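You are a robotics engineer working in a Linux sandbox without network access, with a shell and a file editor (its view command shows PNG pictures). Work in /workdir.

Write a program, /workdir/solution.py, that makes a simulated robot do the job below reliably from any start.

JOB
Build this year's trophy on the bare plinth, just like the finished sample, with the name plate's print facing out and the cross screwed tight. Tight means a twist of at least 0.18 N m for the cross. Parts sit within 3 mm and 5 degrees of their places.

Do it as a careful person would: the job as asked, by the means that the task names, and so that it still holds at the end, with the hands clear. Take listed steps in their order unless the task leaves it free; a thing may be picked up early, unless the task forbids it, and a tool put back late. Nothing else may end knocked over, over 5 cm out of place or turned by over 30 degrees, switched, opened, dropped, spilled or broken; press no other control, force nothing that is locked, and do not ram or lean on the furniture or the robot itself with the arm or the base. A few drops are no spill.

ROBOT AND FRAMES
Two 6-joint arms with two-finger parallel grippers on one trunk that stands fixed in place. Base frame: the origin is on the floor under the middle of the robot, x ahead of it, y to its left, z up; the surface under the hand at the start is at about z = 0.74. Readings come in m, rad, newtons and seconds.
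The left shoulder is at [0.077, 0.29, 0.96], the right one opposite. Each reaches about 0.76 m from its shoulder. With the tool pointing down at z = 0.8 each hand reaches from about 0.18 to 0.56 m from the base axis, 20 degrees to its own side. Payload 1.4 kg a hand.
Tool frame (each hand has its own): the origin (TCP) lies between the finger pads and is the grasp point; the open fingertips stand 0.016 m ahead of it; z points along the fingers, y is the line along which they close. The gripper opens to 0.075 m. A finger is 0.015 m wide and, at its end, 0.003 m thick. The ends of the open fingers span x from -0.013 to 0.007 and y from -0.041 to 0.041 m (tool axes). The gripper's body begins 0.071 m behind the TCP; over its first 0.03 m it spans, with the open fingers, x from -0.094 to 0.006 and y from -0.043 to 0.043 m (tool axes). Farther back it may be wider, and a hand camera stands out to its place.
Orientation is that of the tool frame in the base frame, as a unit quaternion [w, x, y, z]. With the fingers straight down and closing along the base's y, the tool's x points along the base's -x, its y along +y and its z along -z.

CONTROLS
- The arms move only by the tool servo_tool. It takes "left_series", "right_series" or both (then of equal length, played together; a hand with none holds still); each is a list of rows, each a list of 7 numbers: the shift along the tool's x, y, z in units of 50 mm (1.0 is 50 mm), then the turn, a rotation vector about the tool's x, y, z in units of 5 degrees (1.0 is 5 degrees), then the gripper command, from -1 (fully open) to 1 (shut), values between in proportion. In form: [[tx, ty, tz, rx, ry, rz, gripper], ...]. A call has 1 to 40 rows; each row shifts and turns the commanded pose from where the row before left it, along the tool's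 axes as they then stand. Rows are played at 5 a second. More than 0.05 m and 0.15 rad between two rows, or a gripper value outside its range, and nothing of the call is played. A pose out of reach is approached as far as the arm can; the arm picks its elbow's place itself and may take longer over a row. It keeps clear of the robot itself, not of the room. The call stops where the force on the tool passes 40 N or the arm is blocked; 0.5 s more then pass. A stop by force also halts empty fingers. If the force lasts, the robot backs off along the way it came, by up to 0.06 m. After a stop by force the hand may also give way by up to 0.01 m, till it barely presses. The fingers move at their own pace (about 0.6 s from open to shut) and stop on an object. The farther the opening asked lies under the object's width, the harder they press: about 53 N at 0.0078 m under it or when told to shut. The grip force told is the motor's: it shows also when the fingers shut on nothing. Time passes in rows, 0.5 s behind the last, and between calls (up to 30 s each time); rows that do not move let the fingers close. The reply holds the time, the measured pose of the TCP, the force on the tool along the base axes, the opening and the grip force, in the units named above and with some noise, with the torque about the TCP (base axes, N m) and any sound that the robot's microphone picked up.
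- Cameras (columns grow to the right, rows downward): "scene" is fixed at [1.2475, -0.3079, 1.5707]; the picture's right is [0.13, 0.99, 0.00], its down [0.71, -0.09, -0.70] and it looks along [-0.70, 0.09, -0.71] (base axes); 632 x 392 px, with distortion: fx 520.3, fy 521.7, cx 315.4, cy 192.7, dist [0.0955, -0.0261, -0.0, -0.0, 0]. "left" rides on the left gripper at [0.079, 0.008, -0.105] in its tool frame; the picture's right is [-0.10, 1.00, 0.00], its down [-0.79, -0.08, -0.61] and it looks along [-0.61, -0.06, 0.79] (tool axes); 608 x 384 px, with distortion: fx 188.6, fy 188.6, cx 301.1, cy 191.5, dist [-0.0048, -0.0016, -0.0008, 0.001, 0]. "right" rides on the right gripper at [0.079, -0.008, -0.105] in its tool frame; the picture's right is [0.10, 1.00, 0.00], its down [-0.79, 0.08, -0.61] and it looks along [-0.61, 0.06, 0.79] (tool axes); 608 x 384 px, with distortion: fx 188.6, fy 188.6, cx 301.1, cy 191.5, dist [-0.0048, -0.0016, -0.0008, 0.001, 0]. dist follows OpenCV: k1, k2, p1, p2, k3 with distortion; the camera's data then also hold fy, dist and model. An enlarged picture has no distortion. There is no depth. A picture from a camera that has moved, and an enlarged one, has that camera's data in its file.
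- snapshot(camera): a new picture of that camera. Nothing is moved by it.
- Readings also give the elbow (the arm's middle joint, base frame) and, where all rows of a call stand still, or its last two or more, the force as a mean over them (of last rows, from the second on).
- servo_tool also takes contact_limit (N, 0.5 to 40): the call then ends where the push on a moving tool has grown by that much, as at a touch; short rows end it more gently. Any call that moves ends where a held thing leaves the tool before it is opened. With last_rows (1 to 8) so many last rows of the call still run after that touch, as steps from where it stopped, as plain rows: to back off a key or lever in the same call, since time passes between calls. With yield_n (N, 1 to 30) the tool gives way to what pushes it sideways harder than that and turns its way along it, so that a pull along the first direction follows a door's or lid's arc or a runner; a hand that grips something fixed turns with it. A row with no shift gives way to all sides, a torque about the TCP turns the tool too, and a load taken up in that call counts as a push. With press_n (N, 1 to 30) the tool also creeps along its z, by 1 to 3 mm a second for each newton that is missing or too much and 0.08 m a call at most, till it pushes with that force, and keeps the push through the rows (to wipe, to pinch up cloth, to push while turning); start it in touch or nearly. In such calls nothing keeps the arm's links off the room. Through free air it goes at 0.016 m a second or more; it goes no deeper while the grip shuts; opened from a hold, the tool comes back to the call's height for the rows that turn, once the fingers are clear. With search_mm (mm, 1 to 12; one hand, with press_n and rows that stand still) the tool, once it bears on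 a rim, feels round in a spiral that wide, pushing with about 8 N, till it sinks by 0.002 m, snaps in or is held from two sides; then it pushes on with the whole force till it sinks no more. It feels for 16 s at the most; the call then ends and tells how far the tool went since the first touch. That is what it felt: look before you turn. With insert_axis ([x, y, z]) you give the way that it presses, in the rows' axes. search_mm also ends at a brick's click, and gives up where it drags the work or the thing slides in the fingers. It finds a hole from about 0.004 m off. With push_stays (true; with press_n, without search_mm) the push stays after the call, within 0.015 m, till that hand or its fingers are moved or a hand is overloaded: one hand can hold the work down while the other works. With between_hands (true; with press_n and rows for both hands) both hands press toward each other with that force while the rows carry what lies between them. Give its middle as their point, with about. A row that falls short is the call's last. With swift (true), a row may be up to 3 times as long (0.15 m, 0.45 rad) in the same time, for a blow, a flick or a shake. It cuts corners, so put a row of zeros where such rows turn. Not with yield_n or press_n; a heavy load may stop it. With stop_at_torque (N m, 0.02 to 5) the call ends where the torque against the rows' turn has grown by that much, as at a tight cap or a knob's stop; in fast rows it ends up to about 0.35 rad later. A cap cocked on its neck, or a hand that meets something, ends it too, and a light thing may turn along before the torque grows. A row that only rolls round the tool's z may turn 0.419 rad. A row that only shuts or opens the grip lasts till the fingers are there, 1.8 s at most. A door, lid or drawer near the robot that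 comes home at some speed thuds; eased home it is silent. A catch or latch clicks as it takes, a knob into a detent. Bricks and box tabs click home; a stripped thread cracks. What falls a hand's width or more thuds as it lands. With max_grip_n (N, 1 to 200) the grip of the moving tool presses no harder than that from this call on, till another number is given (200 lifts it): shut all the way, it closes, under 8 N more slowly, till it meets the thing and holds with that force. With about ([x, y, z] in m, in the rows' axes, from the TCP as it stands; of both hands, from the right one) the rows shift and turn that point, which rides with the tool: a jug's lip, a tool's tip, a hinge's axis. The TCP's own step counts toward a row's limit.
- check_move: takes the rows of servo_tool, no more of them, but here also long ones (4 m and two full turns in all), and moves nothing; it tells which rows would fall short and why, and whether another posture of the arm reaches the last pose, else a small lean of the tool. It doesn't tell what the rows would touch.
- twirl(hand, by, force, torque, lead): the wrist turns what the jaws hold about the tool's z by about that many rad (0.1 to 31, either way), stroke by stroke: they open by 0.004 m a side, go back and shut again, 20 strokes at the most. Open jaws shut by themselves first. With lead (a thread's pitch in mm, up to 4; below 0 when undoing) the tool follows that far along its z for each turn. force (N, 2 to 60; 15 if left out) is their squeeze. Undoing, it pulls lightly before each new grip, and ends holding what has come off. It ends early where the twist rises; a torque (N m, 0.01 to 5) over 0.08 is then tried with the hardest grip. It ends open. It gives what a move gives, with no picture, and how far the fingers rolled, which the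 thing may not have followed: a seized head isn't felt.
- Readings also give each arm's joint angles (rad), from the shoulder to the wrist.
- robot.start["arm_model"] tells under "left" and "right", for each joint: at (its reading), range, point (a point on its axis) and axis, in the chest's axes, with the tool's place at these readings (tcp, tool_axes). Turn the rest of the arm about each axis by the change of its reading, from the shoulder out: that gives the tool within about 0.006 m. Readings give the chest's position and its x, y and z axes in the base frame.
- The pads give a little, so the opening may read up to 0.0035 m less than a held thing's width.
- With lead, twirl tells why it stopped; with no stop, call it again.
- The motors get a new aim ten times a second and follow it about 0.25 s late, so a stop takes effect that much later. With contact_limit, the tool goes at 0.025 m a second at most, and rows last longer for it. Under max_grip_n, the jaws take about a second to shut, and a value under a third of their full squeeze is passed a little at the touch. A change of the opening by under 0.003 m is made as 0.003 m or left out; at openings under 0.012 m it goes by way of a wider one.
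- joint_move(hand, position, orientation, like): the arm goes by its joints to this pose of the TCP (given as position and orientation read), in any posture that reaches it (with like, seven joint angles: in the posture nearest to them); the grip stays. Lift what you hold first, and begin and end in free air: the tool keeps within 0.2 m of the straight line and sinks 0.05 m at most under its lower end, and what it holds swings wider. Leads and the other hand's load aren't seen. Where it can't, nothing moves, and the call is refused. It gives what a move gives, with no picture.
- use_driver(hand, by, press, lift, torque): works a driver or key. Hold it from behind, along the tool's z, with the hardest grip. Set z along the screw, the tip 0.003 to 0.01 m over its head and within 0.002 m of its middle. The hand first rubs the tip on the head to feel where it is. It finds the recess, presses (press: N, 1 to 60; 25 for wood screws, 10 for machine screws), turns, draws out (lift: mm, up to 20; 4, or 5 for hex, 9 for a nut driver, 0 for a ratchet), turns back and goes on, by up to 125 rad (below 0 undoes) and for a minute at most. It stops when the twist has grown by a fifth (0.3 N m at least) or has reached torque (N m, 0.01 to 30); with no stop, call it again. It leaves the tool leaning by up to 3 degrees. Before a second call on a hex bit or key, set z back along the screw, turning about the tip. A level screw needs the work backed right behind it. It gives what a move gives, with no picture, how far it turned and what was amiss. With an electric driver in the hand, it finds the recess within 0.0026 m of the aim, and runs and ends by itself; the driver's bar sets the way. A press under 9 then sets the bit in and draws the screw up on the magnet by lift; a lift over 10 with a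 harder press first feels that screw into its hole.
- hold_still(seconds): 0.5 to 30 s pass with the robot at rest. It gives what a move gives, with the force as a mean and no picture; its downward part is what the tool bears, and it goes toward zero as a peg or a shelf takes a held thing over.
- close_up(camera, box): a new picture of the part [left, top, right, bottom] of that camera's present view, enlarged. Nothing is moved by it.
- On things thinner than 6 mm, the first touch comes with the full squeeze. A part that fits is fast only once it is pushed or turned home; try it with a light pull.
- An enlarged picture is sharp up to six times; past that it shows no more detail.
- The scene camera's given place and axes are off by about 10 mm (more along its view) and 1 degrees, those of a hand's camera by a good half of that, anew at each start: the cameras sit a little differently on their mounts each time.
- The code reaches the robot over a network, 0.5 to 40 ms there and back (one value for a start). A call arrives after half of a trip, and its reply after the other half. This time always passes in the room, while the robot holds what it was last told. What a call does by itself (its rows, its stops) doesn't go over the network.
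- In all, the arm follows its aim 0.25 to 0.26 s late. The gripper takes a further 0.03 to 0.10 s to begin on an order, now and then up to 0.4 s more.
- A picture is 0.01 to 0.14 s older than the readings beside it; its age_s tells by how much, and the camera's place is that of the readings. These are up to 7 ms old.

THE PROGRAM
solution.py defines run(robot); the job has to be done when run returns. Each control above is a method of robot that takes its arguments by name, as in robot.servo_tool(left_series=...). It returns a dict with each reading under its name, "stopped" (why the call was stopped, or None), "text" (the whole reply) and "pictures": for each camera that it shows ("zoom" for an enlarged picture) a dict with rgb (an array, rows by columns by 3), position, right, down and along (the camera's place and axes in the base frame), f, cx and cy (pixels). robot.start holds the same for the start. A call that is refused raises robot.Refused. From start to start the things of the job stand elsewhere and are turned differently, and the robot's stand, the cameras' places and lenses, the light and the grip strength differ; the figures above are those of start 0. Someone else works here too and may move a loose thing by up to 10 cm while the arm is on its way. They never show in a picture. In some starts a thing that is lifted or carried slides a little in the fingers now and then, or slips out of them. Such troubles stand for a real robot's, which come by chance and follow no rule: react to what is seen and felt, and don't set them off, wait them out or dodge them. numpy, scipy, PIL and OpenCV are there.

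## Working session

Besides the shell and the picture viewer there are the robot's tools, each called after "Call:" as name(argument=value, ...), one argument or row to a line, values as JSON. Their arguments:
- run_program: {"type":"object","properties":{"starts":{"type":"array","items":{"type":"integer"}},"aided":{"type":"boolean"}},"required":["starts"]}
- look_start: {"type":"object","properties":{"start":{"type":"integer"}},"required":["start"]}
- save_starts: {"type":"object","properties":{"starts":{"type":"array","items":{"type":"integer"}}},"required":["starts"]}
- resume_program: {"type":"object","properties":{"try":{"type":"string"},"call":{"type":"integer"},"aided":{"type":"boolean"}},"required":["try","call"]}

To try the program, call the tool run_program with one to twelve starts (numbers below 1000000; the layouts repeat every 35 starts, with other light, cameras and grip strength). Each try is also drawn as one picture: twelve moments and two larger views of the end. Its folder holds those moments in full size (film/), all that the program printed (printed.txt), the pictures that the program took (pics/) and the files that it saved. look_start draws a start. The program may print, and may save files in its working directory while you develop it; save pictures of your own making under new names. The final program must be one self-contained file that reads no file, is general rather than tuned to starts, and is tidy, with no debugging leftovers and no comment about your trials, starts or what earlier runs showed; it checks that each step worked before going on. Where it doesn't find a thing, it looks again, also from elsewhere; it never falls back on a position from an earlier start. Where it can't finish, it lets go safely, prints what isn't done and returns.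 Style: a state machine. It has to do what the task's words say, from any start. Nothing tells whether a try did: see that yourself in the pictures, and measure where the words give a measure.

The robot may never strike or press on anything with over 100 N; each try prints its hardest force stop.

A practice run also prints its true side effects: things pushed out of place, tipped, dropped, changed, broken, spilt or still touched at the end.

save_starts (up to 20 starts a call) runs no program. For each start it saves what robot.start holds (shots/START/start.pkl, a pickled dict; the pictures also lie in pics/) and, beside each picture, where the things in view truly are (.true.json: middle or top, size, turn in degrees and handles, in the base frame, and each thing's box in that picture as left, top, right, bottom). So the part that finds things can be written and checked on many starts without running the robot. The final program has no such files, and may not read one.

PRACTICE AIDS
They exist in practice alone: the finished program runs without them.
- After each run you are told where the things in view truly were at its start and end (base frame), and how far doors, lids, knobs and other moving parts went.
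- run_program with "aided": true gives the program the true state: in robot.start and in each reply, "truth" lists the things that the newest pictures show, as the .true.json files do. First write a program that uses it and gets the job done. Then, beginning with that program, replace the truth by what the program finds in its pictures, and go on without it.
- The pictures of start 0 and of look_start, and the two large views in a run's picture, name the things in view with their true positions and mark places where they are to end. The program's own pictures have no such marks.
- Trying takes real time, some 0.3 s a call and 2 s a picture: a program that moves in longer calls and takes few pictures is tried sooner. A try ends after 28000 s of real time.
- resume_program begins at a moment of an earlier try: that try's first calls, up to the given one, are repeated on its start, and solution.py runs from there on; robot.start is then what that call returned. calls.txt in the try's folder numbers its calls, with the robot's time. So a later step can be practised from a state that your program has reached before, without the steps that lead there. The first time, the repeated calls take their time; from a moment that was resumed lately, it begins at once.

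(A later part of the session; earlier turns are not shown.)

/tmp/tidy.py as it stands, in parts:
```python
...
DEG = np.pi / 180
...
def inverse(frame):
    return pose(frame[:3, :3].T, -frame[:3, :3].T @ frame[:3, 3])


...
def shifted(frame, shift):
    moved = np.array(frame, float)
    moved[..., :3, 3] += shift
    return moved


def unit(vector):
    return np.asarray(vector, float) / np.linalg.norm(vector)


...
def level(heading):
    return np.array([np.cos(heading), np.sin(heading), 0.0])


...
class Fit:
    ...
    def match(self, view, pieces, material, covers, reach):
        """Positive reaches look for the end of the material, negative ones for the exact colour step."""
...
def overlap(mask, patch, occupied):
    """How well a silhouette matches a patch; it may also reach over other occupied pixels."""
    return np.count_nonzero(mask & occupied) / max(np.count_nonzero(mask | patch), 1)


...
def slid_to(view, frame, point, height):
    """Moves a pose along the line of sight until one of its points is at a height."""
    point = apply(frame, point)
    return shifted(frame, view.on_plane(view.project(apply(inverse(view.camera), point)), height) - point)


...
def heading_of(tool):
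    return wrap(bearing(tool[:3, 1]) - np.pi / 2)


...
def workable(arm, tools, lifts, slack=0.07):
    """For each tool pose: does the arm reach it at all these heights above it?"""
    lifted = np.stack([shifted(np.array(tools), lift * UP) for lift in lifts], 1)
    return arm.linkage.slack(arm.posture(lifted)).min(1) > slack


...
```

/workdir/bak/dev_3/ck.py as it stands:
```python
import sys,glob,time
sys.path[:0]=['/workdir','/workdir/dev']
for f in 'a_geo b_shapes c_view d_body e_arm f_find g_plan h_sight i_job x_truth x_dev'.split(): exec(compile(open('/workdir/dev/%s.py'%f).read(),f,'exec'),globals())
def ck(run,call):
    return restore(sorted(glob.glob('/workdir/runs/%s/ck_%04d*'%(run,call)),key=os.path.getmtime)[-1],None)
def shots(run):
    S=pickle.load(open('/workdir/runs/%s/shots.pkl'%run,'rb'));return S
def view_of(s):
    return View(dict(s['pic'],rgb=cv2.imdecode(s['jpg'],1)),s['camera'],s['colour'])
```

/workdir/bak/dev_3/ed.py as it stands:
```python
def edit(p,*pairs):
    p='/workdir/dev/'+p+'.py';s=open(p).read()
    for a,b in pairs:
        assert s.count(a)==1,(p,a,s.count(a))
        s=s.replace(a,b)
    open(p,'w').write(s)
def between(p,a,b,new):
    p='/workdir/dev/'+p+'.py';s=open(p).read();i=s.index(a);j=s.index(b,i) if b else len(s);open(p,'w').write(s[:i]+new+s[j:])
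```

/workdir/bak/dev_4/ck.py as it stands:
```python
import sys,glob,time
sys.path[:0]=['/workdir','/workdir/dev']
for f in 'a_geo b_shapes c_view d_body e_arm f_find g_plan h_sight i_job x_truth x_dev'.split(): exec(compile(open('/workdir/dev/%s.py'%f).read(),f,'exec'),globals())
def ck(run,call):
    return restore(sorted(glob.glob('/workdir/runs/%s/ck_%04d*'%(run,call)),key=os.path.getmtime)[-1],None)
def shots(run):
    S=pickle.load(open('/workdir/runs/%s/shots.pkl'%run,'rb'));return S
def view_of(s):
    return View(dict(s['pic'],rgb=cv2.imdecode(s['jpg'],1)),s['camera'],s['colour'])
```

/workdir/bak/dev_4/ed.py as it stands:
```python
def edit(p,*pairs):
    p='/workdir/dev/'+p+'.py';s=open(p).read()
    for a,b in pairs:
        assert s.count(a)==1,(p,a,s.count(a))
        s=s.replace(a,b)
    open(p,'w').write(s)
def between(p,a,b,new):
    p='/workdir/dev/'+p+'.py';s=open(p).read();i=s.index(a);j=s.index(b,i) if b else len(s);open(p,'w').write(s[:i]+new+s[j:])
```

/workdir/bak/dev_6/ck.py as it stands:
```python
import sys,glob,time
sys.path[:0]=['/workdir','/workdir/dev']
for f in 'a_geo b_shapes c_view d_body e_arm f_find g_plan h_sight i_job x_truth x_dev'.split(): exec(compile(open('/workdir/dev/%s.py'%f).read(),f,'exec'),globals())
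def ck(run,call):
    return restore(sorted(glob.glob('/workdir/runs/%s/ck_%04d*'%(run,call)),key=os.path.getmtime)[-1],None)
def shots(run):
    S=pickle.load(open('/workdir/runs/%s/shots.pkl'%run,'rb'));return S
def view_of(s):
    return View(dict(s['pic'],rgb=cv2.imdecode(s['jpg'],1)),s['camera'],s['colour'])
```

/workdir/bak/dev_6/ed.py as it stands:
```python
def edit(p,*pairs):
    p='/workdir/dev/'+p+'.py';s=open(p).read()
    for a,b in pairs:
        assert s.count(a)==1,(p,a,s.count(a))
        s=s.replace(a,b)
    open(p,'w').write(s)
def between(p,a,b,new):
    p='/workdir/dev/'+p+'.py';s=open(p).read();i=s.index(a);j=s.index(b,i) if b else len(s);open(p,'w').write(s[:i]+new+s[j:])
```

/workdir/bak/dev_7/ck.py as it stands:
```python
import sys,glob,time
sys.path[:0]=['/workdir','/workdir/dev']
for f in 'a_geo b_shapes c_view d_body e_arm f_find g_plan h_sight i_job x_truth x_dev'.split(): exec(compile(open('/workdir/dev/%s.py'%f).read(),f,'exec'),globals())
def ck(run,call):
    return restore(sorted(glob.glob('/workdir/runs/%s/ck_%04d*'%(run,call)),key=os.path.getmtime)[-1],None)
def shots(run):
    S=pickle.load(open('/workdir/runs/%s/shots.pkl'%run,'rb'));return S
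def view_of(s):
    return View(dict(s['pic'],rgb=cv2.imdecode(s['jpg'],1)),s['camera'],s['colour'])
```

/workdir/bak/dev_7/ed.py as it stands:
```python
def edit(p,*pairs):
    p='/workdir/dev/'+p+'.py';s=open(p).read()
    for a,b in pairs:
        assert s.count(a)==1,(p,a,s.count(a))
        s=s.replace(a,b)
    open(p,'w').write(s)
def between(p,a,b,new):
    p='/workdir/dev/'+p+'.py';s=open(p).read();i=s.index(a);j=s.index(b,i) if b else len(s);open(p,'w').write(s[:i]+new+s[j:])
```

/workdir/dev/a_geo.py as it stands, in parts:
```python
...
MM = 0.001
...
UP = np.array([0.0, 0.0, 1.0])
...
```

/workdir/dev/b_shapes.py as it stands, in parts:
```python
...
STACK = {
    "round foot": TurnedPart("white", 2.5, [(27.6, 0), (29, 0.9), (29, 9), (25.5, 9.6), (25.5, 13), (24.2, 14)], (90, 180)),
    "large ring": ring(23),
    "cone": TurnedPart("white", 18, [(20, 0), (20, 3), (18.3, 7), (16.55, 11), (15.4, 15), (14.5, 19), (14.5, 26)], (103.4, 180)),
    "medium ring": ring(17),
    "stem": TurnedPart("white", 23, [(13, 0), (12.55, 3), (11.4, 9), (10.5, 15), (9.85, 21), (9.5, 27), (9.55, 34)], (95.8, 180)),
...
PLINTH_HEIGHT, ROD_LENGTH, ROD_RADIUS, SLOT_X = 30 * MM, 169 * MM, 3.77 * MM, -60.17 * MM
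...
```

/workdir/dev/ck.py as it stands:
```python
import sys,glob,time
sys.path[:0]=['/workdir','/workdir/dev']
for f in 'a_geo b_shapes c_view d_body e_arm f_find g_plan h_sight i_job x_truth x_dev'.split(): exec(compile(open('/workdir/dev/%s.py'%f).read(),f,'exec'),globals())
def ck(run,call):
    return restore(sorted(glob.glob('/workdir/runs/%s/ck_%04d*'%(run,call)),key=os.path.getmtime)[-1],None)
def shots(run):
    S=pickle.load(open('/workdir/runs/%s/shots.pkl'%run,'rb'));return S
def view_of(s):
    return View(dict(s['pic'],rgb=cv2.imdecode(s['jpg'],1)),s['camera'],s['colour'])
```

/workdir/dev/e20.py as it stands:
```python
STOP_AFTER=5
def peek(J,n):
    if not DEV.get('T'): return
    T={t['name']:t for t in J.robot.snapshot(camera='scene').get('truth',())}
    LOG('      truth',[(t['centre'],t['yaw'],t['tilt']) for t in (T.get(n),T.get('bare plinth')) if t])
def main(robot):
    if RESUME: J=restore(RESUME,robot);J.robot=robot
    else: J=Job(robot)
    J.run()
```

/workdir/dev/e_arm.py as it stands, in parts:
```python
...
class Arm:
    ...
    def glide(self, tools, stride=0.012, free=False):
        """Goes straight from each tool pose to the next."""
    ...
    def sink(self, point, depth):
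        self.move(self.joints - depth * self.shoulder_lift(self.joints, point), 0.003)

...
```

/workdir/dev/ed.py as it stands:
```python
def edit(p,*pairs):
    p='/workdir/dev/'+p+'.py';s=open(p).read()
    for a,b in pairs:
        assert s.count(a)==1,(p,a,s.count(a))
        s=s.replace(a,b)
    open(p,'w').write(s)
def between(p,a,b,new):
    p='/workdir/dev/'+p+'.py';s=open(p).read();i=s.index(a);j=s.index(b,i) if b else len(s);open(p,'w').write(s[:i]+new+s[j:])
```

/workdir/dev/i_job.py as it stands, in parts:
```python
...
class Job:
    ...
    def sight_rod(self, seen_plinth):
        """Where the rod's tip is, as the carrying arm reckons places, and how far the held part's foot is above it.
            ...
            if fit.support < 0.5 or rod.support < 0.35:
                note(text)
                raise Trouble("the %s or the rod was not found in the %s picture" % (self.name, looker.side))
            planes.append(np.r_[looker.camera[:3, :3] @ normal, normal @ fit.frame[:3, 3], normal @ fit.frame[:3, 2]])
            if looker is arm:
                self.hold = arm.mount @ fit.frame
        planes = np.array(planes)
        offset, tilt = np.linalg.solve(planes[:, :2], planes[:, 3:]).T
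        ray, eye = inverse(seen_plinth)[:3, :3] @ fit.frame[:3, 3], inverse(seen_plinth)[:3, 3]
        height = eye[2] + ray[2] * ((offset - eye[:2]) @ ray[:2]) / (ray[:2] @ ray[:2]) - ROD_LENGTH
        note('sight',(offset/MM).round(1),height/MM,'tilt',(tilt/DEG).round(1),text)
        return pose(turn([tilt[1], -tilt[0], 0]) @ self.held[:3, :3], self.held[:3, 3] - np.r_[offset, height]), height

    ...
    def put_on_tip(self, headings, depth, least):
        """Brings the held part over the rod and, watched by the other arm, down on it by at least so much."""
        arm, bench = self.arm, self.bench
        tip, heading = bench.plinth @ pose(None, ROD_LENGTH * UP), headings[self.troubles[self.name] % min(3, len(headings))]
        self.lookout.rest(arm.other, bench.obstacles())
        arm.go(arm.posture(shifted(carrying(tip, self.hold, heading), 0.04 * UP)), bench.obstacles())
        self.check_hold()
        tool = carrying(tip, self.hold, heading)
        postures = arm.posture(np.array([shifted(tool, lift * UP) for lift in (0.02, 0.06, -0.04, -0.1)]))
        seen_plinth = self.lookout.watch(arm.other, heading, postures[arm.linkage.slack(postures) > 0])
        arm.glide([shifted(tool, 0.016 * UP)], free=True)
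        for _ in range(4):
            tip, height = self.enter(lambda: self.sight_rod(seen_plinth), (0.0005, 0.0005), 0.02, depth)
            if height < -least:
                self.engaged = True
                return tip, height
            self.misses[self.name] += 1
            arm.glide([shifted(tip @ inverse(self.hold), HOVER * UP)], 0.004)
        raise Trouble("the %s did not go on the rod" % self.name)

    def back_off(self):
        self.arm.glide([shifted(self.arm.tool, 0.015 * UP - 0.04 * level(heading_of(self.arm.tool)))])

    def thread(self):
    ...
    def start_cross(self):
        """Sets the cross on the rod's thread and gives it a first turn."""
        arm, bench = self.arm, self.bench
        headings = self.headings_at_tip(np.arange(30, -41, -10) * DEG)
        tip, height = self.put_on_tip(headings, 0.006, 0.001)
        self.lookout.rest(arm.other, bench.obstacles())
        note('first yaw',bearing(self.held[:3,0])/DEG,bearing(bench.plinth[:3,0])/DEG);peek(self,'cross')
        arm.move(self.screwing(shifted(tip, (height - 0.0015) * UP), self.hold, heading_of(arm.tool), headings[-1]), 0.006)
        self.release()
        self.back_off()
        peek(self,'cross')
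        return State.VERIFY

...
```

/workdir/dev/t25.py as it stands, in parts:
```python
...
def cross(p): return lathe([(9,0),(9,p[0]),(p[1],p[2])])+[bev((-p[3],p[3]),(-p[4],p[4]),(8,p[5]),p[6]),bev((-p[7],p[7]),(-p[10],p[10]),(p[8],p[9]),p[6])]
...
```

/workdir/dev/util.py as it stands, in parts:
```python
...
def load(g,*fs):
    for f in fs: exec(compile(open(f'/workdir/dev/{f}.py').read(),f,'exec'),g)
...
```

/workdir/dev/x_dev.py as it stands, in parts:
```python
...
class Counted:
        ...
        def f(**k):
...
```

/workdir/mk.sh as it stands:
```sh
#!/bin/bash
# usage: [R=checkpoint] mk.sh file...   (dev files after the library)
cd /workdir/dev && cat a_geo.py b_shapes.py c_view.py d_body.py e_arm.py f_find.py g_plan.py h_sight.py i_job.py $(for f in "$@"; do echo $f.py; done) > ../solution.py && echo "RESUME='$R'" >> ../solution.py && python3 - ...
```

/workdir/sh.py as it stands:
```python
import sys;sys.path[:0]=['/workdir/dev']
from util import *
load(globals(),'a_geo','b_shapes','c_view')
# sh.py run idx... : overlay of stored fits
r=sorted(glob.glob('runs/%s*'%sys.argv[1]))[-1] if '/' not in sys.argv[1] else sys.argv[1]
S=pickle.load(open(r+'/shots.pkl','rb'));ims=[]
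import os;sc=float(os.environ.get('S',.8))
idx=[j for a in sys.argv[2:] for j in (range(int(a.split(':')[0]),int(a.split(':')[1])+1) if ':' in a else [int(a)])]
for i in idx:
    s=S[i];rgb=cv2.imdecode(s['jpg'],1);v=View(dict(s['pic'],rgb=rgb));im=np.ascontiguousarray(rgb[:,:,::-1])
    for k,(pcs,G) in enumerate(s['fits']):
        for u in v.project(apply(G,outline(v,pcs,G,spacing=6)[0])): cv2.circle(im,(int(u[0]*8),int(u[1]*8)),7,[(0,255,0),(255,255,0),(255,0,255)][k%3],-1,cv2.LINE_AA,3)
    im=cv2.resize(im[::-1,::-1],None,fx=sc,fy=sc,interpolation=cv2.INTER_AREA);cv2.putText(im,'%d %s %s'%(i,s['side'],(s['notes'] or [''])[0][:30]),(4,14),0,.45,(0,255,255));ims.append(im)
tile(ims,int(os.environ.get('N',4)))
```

View /workdir/v/a.png

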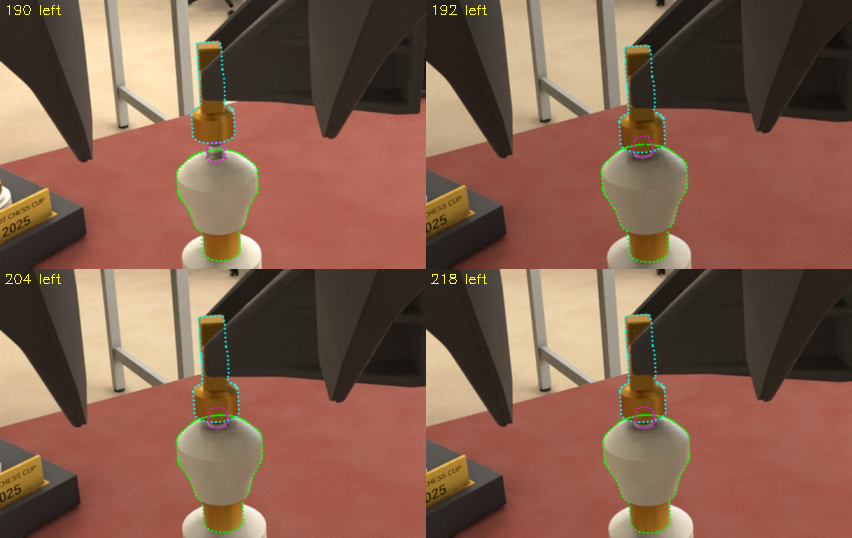

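```bash
cd /workdir && sed -n '/^def fit_rod/,/^def [a-eg-z]/p' dev/*.py | head -50
cat > dev/t70.py <<'E'
from ck import *
import re
for run in sorted(glob.glob('runs/044_*')+glob.glob('runs/050_*')):
    S=pickle.load(open(run+'/shots.pkl','rb'));st=None;out=[];prev=None
    for l in open(run+'/log.txt'):
        m=re.match(r'(\d+)\[\d+\] == (\w+)',l)
        if m: st=m[2];continue
        if 'first yaw' in l: out.append('GO')
        m=re.match(r'(\d+)\[(\d+)\] sight \[(.*?)\] (\S+)',l)
        if m and st=='START_CROSS':
            s=S[int(m[2])];cr,rod=s['fits'][-2][1],s['fits'][-1][1];off=np.array([float(x) for x in m[3].split()])*MM
            ray, eye = inverse(rod)[:3, :3] @ cr[:3, 3], inverse(rod)[:3, 3]
            h=eye[2] + ray[2] * ((off - eye[:2]) @ ray[:2]) / (ray[:2] @ ray[:2]) - ROD_LENGTH
            if float(m[4])<2.5: out.append('%.1f/%.1f(%.1f)'%(float(m[4]),h/MM,np.linalg.norm(off)/MM))
            elif out and out[-1]!='|': out.append('|')
    print(run[5:],*out)
E
OMP_NUM_THREADS=1 python3 dev/t70.py
```

```text
def fit_rod(view, frame, lowest, reach, covers=()):
    """Moves a guess of the plinth's pose sideways until the bare part of its rod meets two straight edges."""
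    step, axis, tip = 0.1 * MM, frame[:3, 2], apply(frame, ROD_LENGTH * UP)
    side = unit(np.cross(axis, tip))
    depths = np.arange(3 * MM, ROD_LENGTH - lowest, 0.25 * MM)
    middles = view.project(tip - depths[:, None] * axis)
    visible = view.contains(middles, 3)
    for cover in covers:
        visible &= ~within(hull_of(view, cover), middles)
    depths = depths[visible]
    if len(depths) < 8:
        raise Trouble("the rod is hidden")
    width, count = round(2 * ROD_RADIUS / step), int((reach + ROD_RADIUS) / step) + 8
    best = (-1.0, None)
    for slant in np.arange(-0.03, 0.0301, max(0.002, 0.2 * MM / np.ptp(depths))):
        offsets = np.arange(-count, count + 1) * step + slant * (depths[:, None] - depths.mean())
        at = view.project(tip - depths[:, None, None] * axis + offsets[..., None] * side).astype(np.float32)
        strip = cv2.blur(cv2.remap(view.rgb, at[..., 0], at[..., 1], cv2.INTER_LINEAR, None, cv2.BORDER_REPLICATE), (1, 21))
        steep = np.linalg.norm(strip[:, 2:] - strip[:, :-2], axis=2)
        edges = cv2.dilate(ramp(steep - cv2.blur(steep, (15, 1)), 0.5, 5), np.ones((1, 3)))
        scores = np.sqrt(edges[:, width:] * edges[:, :-width]).mean(0)
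        if scores.max() > best[0]:
            best = scores.max(), slant, (np.argmax(scores) + 1 + width / 2 - count) * step
    _, slant, offset = best
    pivot, lean = tip - depths.mean() * axis, turn(slant * np.cross(side, axis))
    guess = pose(lean, pivot - lean @ pivot + offset * side) @ frame
    bare = np.vstack([circle(ROD_RADIUS, ROD_LENGTH - depth) for depth in depths[[0, -1]]])
    return Fit([(view, [bare], None, covers)], guess, [0.003] * 3 + [0.01] * 3, (-3, -2))


def fit_tip(view, frame, reach, covers=()):
    """Moves a guess of the plinth's pose until the top of its full stack, and then the rod's tip, meet their edges."""
    neck, crown = placed("neck"), placed("crown")
    middle, starts = apply(frame, crown[0].mean(0)), [frame]
    for marks in ([(crown, "white"), (neck, "brass")], [(neck, "brass")]):
        _, aimed = sighted(view, marks, frame, 1.5 * reach / np.linalg.norm(middle))
        starts += [shifted(frame, apply(aimed, crown[0].mean(0)) - middle + lift * frame[:3, 2]) for lift in (0, -0.003, 0.003)]
    fits = [Fit([(view, neck + crown, None, covers)], start, [0.003] * 3 + [0.004] * 3, (-12, -9, -7, -5, -4)) for start in starts]
    stack = max(fits, key=lambda fit: fit.support)
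    covers = list(covers) + [apply(stack.frame, piece * [0.85, 0.85, 1] - 0.0015 * UP) for piece in crown[-2:]]
    tip = Fit([(view, ROD_TIP, None, covers)], stack.frame, [0.0008] * 3 + [0.0005] * 3, (-5, -4, -3, -2))
    note(fit=(neck+crown,stack.frame))
    return tip if tip.support > 0.6 else stack

# ---------------------------------------------------------------- the table, and ways to take things

TABLE = 0.74
TALLEST = 0.25              # nothing on the table stands higher than this
GRID = np.mgrid[0.14:0.87:0.04, -0.72:0.73:0.04].reshape(2, -1).T       # places at which the table is looked at
POST_OPENING = 26 * MM      # lets the fingers swing freely about the top of the cross
044_start13 0.2/-1.0(0.8) 0.3/-1.0(0.9) | 0.2/-0.9(0.8) 0.2/-0.9(0.8) | -0.1/-0.9(0.4) -0.1/-0.9(0.4) | -0.2/-0.9(0.3) | 0.3/-0.8(0.8) 0.2/-0.9(0.8) | -0.2/-0.9(0.4) -0.2/-0.9(0.5) | -0.4/-0.9(0.4) -0.6/-0.9(0.5) | -0.4/-0.9(0.4) | -1.7/-0.9(0.3) GO
044_start16 -1.8/-0.5(0.2) GO
044_start18 0.9/-0.7(0.8) 0.9/-0.9(0.6) | 1.4/-0.8(0.7) 1.7/-0.6(0.8) | 1.7/-0.9(0.9) 1.9/-0.7(1.0) | 1.9/-0.9(0.9) | -1.2/-1.2(0.8) GO
044_start19 -1.2/-1.1(0.6) GO
044_start20 -1.6/-1.1(0.4) GO
044_start21 -0.3/-1.0(0.5) -0.4/-1.0(0.5) | -1.1/-1.0(0.6) GO
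044_start22 -1.2/-0.8(0.2) GO
044_start23 -1.1/-1.2(0.4) GO
044_start24 -1.6/-1.2(0.4) GO
044_start25 -0.5/-1.0(0.4) -0.7/-1.0(0.4) 2.2/2.5(0.6) | -1.8/-1.1(0.4) GO
044_start26 -1.4/-1.2(0.4) GO
044_start28 -1.7/-1.2(0.5) GO
050_start100 -0.7/-1.0(0.6) -0.9/-1.0(0.6) | -1.7/-0.9(0.6) GO
050_start102 0.3/-1.1(0.6) 0.3/-1.1(0.7) | -0.4/-1.0(0.4) -0.4/-1.1(0.5) | -0.6/-1.0(0.4) -0.6/-1.1(0.5) | -0.7/-1.1(0.4) | -1.5/-1.0(0.5) GO
050_start70 -1.1/-1.3(0.6) GO
050_start71 -0.9/-1.0(0.8) -1.0/-0.9(0.8) | -1.8/-1.0(0.6) GO
050_start73 -2.1/-1.0(0.4) GO
050_start74 -1.2/-1.1(0.3) GO
050_start77 -0.2/-0.8(0.7) -0.6/-0.8(0.7) | -2.5/-0.8(0.7) GO
050_start79 -0.3/-1.2(0.4) -0.4/-1.2(0.4) | -1.0/-1.2(0.4) GO
050_start82 -3.3/-0.5(0.6) GO
050_start84 -0.9/-1.0(0.6) | -1.7/-1.0(0.6) GO
050_start97 -0.9/-0.9(0.4) -1.1/-0.9(0.4) | -1.5/-0.8(0.4) GO
050_start99 -1.2/-1.1(0.5) GO
```

```bash
cd /workdir && cat > /tmp/p.py <<'E'
import sys;sys.path.insert(0,'/workdir/dev')
from ed import *
edit('i_job',('''        ray, eye = inverse(seen_plinth)[:3, :3] @ fit.frame[:3, 3], inverse(seen_plinth)[:3, 3]
''','''        onto = inverse(seen_plinth if self.name in STACK else rod.frame)
        ray, eye = onto[:3, :3] @ fit.frame[:3, 3], onto[:3, 3]
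'''),
('''(0.0005, 0.0005), 0.02, depth)
''','''(0.0005, 0.0005), 0.02, depth)
            if -least <= height < -least / 3:       # it rests on the tip's chamfer
                arm.sink(tip[:3, 3], depth)
                tip, height = self.sight_rod(seen_plinth)
'''),
('self.put_on_tip(headings, 0.006, 0.001)','self.put_on_tip(headings, 0.006, 0.0003)'),
('''        self.arm.glide([shifted(self.arm.tool, 0.015 * UP - 0.04 * level(heading_of(self.arm.tool)))])
''','''        """Takes the open hand off the trophy: backwards, or upwards where the arm has no room for that."""
        tool = self.arm.tool
        ends = [shifted(tool, lift * UP - back * level(heading_of(tool))) for lift, back in ((0.015, 0.04), (0.03, 0.015))]
        self.arm.glide([ends[np.argmax(workable(self.arm, ends, (0,), 0.0))]])
'''))
E
python3 /tmp/p.py; S=.6 N=3 python3 sh.py runs/050_start84 159:162 164 165 166 170 171; sed -n '263,285p' runs/050_start84/log.txt | sed 's/  */ /g' | cut -c1-150
```

```text
548[170] == ROUTE collar
549[171] measure collar 0.69 0.25 [ 0. 0.6 -0. -7.9 -8.8 -4.1]
550[172] measure collar 0.72 0.23 [ 0.3 -1.1 0.2 -8.8 -2. -26.5]
551[173] measure collar 0.70 0.35 [ 0. -0.7 0.1 2.7 2.8 -22.3]
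552[174] measure collar 0.73 0.37 [-0.3 0.3 1.1 21.4 5.2 3.5]
552[174] == THREAD collar
557[175] measure collar 0.96 0.84 [ 0.6 -3.4 -0.3 -12.6 4.4 -8.7]
557[175] watch 130 True 2.75 [ 0.22 0.18 -0.16] -60.00
560[176] plinth 1.00 [ 0.28 0.8 -0.02 1.33 -0.12 0.1 ]
564[178] sight [ 2.2 -4.2] 18.38 tilt [-0.3 0.3] 0.93 0.94 [-0. 0. 0. -1. 1. -2.] 1.00 0.90 [-1. -4. 2. 3. -9. -2.] 
566[178] settle [ 0.3 0.3 0.4 -0.6 0. 0.1]
568[180] sight [-0.1 0.1] 4.84 tilt [-0.8 -0.4] 0.93 0.93 [ 0. -0. -0. 2. 0. -2.] 1.00 0.97 [-1. -3. 2. 3. -9. 17.] 
572[182] sight [-0.4 0.5] -8.20 tilt [ 0.3 -1.4] 0.97 0.99 [ 0. -0. -0. -2. 1. -2.] 1.00 0.95 [ -1. -3. 2. 6. -10. 13.] 
572[182] lower 58 of 56.80
577[182] == VERIFY collar
578[183] plinth 1.00 [-0.62 0.16 -1.33 0.15 1.49 0.3 ]
579[184] measure collar 0.93 0.99 [-1.4 -1.5 1.7 3.8 -3.9 10.1]
579[184] == CHOOSE collar
579[184] == PICK neck
579[184] pick neck right 45.00 17.06 1.29 0.03 up [0. 0. 1.] at [ 0.44 -0.18 0.74] pad [ 0. -0. 9.95]
586[186] measure neck 0.99 0.94 [-1.9 -3.1 2.1 0.9 -1.4 0.1]
589[187] measure neck 1.00 0.88 [ 0.3 0.1 0.8 4. -8.8 0.1]
592[187] settle [-0.4 0. 0.5 0.1 -0.1 -0.1]
```

View /workdir/v/a.png

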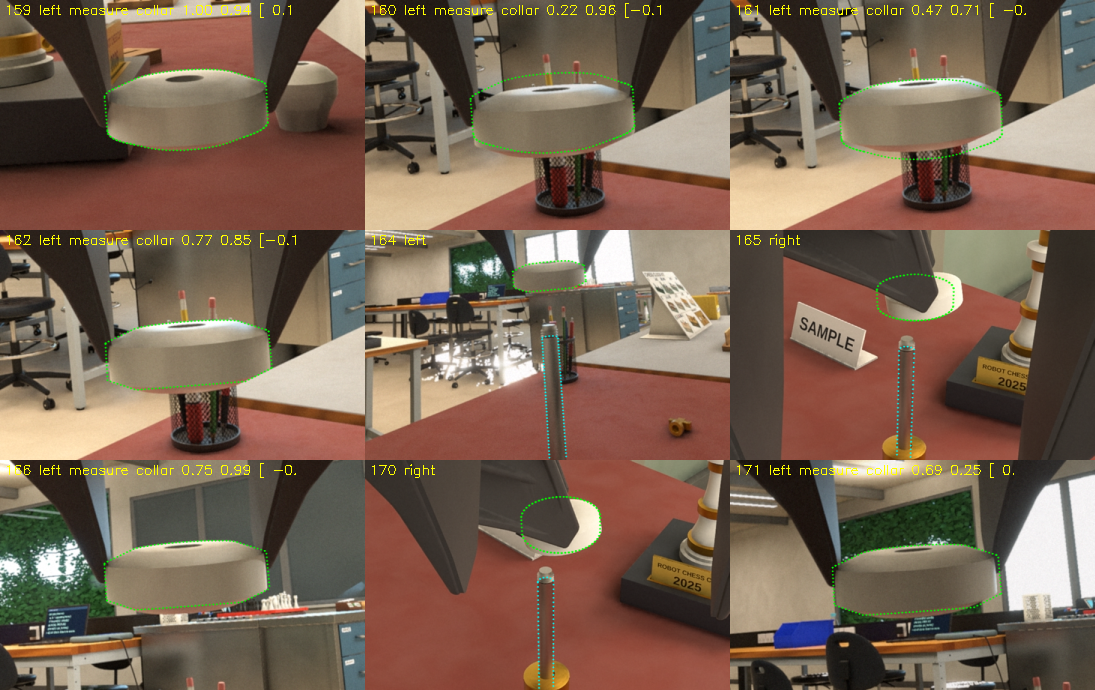

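```bash
cd /workdir && python3 build.py /tmp/tidy.py; awk 'length>140{print FILENAME":"FNR": "$0}' /tmp/tidy.py
```

```text
unused: []
undefined: set()
long: [1204, 1461, 2321] lines 2476
suspect: []
/tmp/tidy.py:1204:                 fits.append((fit.support + overlap(mask & shown, patch & shown, patch) - 0.2 * fit.error, slid_to(view, frame, lowest, floor)))
/tmp/tidy.py:1461:         lines = [unit(np.cross(z, UP))] if abs(z[2]) < 0.95 else [unit(np.cross(z, level(outward + aside))) for aside in np.arange(6) * 30 * DEG]
/tmp/tidy.py:2321:         return np.linalg.norm(miss[:2]) < 0.005 and -0.003 < miss[2] < rise and np.linalg.norm(miss[3:6 if name == "name plate" else 5]) < 0.12
```

```bash
cd /workdir && cat > /tmp/p.py <<'E'
import sys;sys.path.insert(0,'/workdir/dev')
from ed import *
edit('f_find',('''                fits.append((fit.support + overlap(mask & shown, patch & shown, patch) - 0.2 * fit.error, slid_to(view, frame, lowest, floor)))
''','''                score = fit.support + overlap(mask & shown, patch & shown, patch) - 0.2 * fit.error
                fits.append((score, slid_to(view, frame, lowest, floor)))
'''))
edit('g_plan',('''        lines = [unit(np.cross(z, UP))] if abs(z[2]) < 0.95 else [unit(np.cross(z, level(outward + aside))) for aside in np.arange(6) * 30 * DEG]
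''','''        ways = [UP] if abs(z[2]) < 0.95 else [level(outward + aside) for aside in np.arange(6) * 30 * DEG]
        lines = [unit(np.cross(z, way)) for way in ways]
'''))
edit('i_job',('''        return np.linalg.norm(miss[:2]) < 0.005 and -0.003 < miss[2] < rise and np.linalg.norm(miss[3:6 if name == "name plate" else 5]) < 0.12
''','''        turned = np.linalg.norm(miss[3:] if name == "name plate" else miss[3:5])
        return np.linalg.norm(miss[:2]) < 0.005 and -0.003 < miss[2] < rise and turned < 0.12
'''))
E
python3 /tmp/p.py; python3 build.py /tmp/tidy.py; sed -i 's/^STOP_AFTER=5/STOP_AFTER=9/' dev/e20.py; ./mk.sh x_truth x_dev e20; mkdir -p bak/dev_8 && cp dev/*.py bak/dev_8/
```

```text
unused: []
undefined: set()
long: [] lines 2479
suspect: []
```

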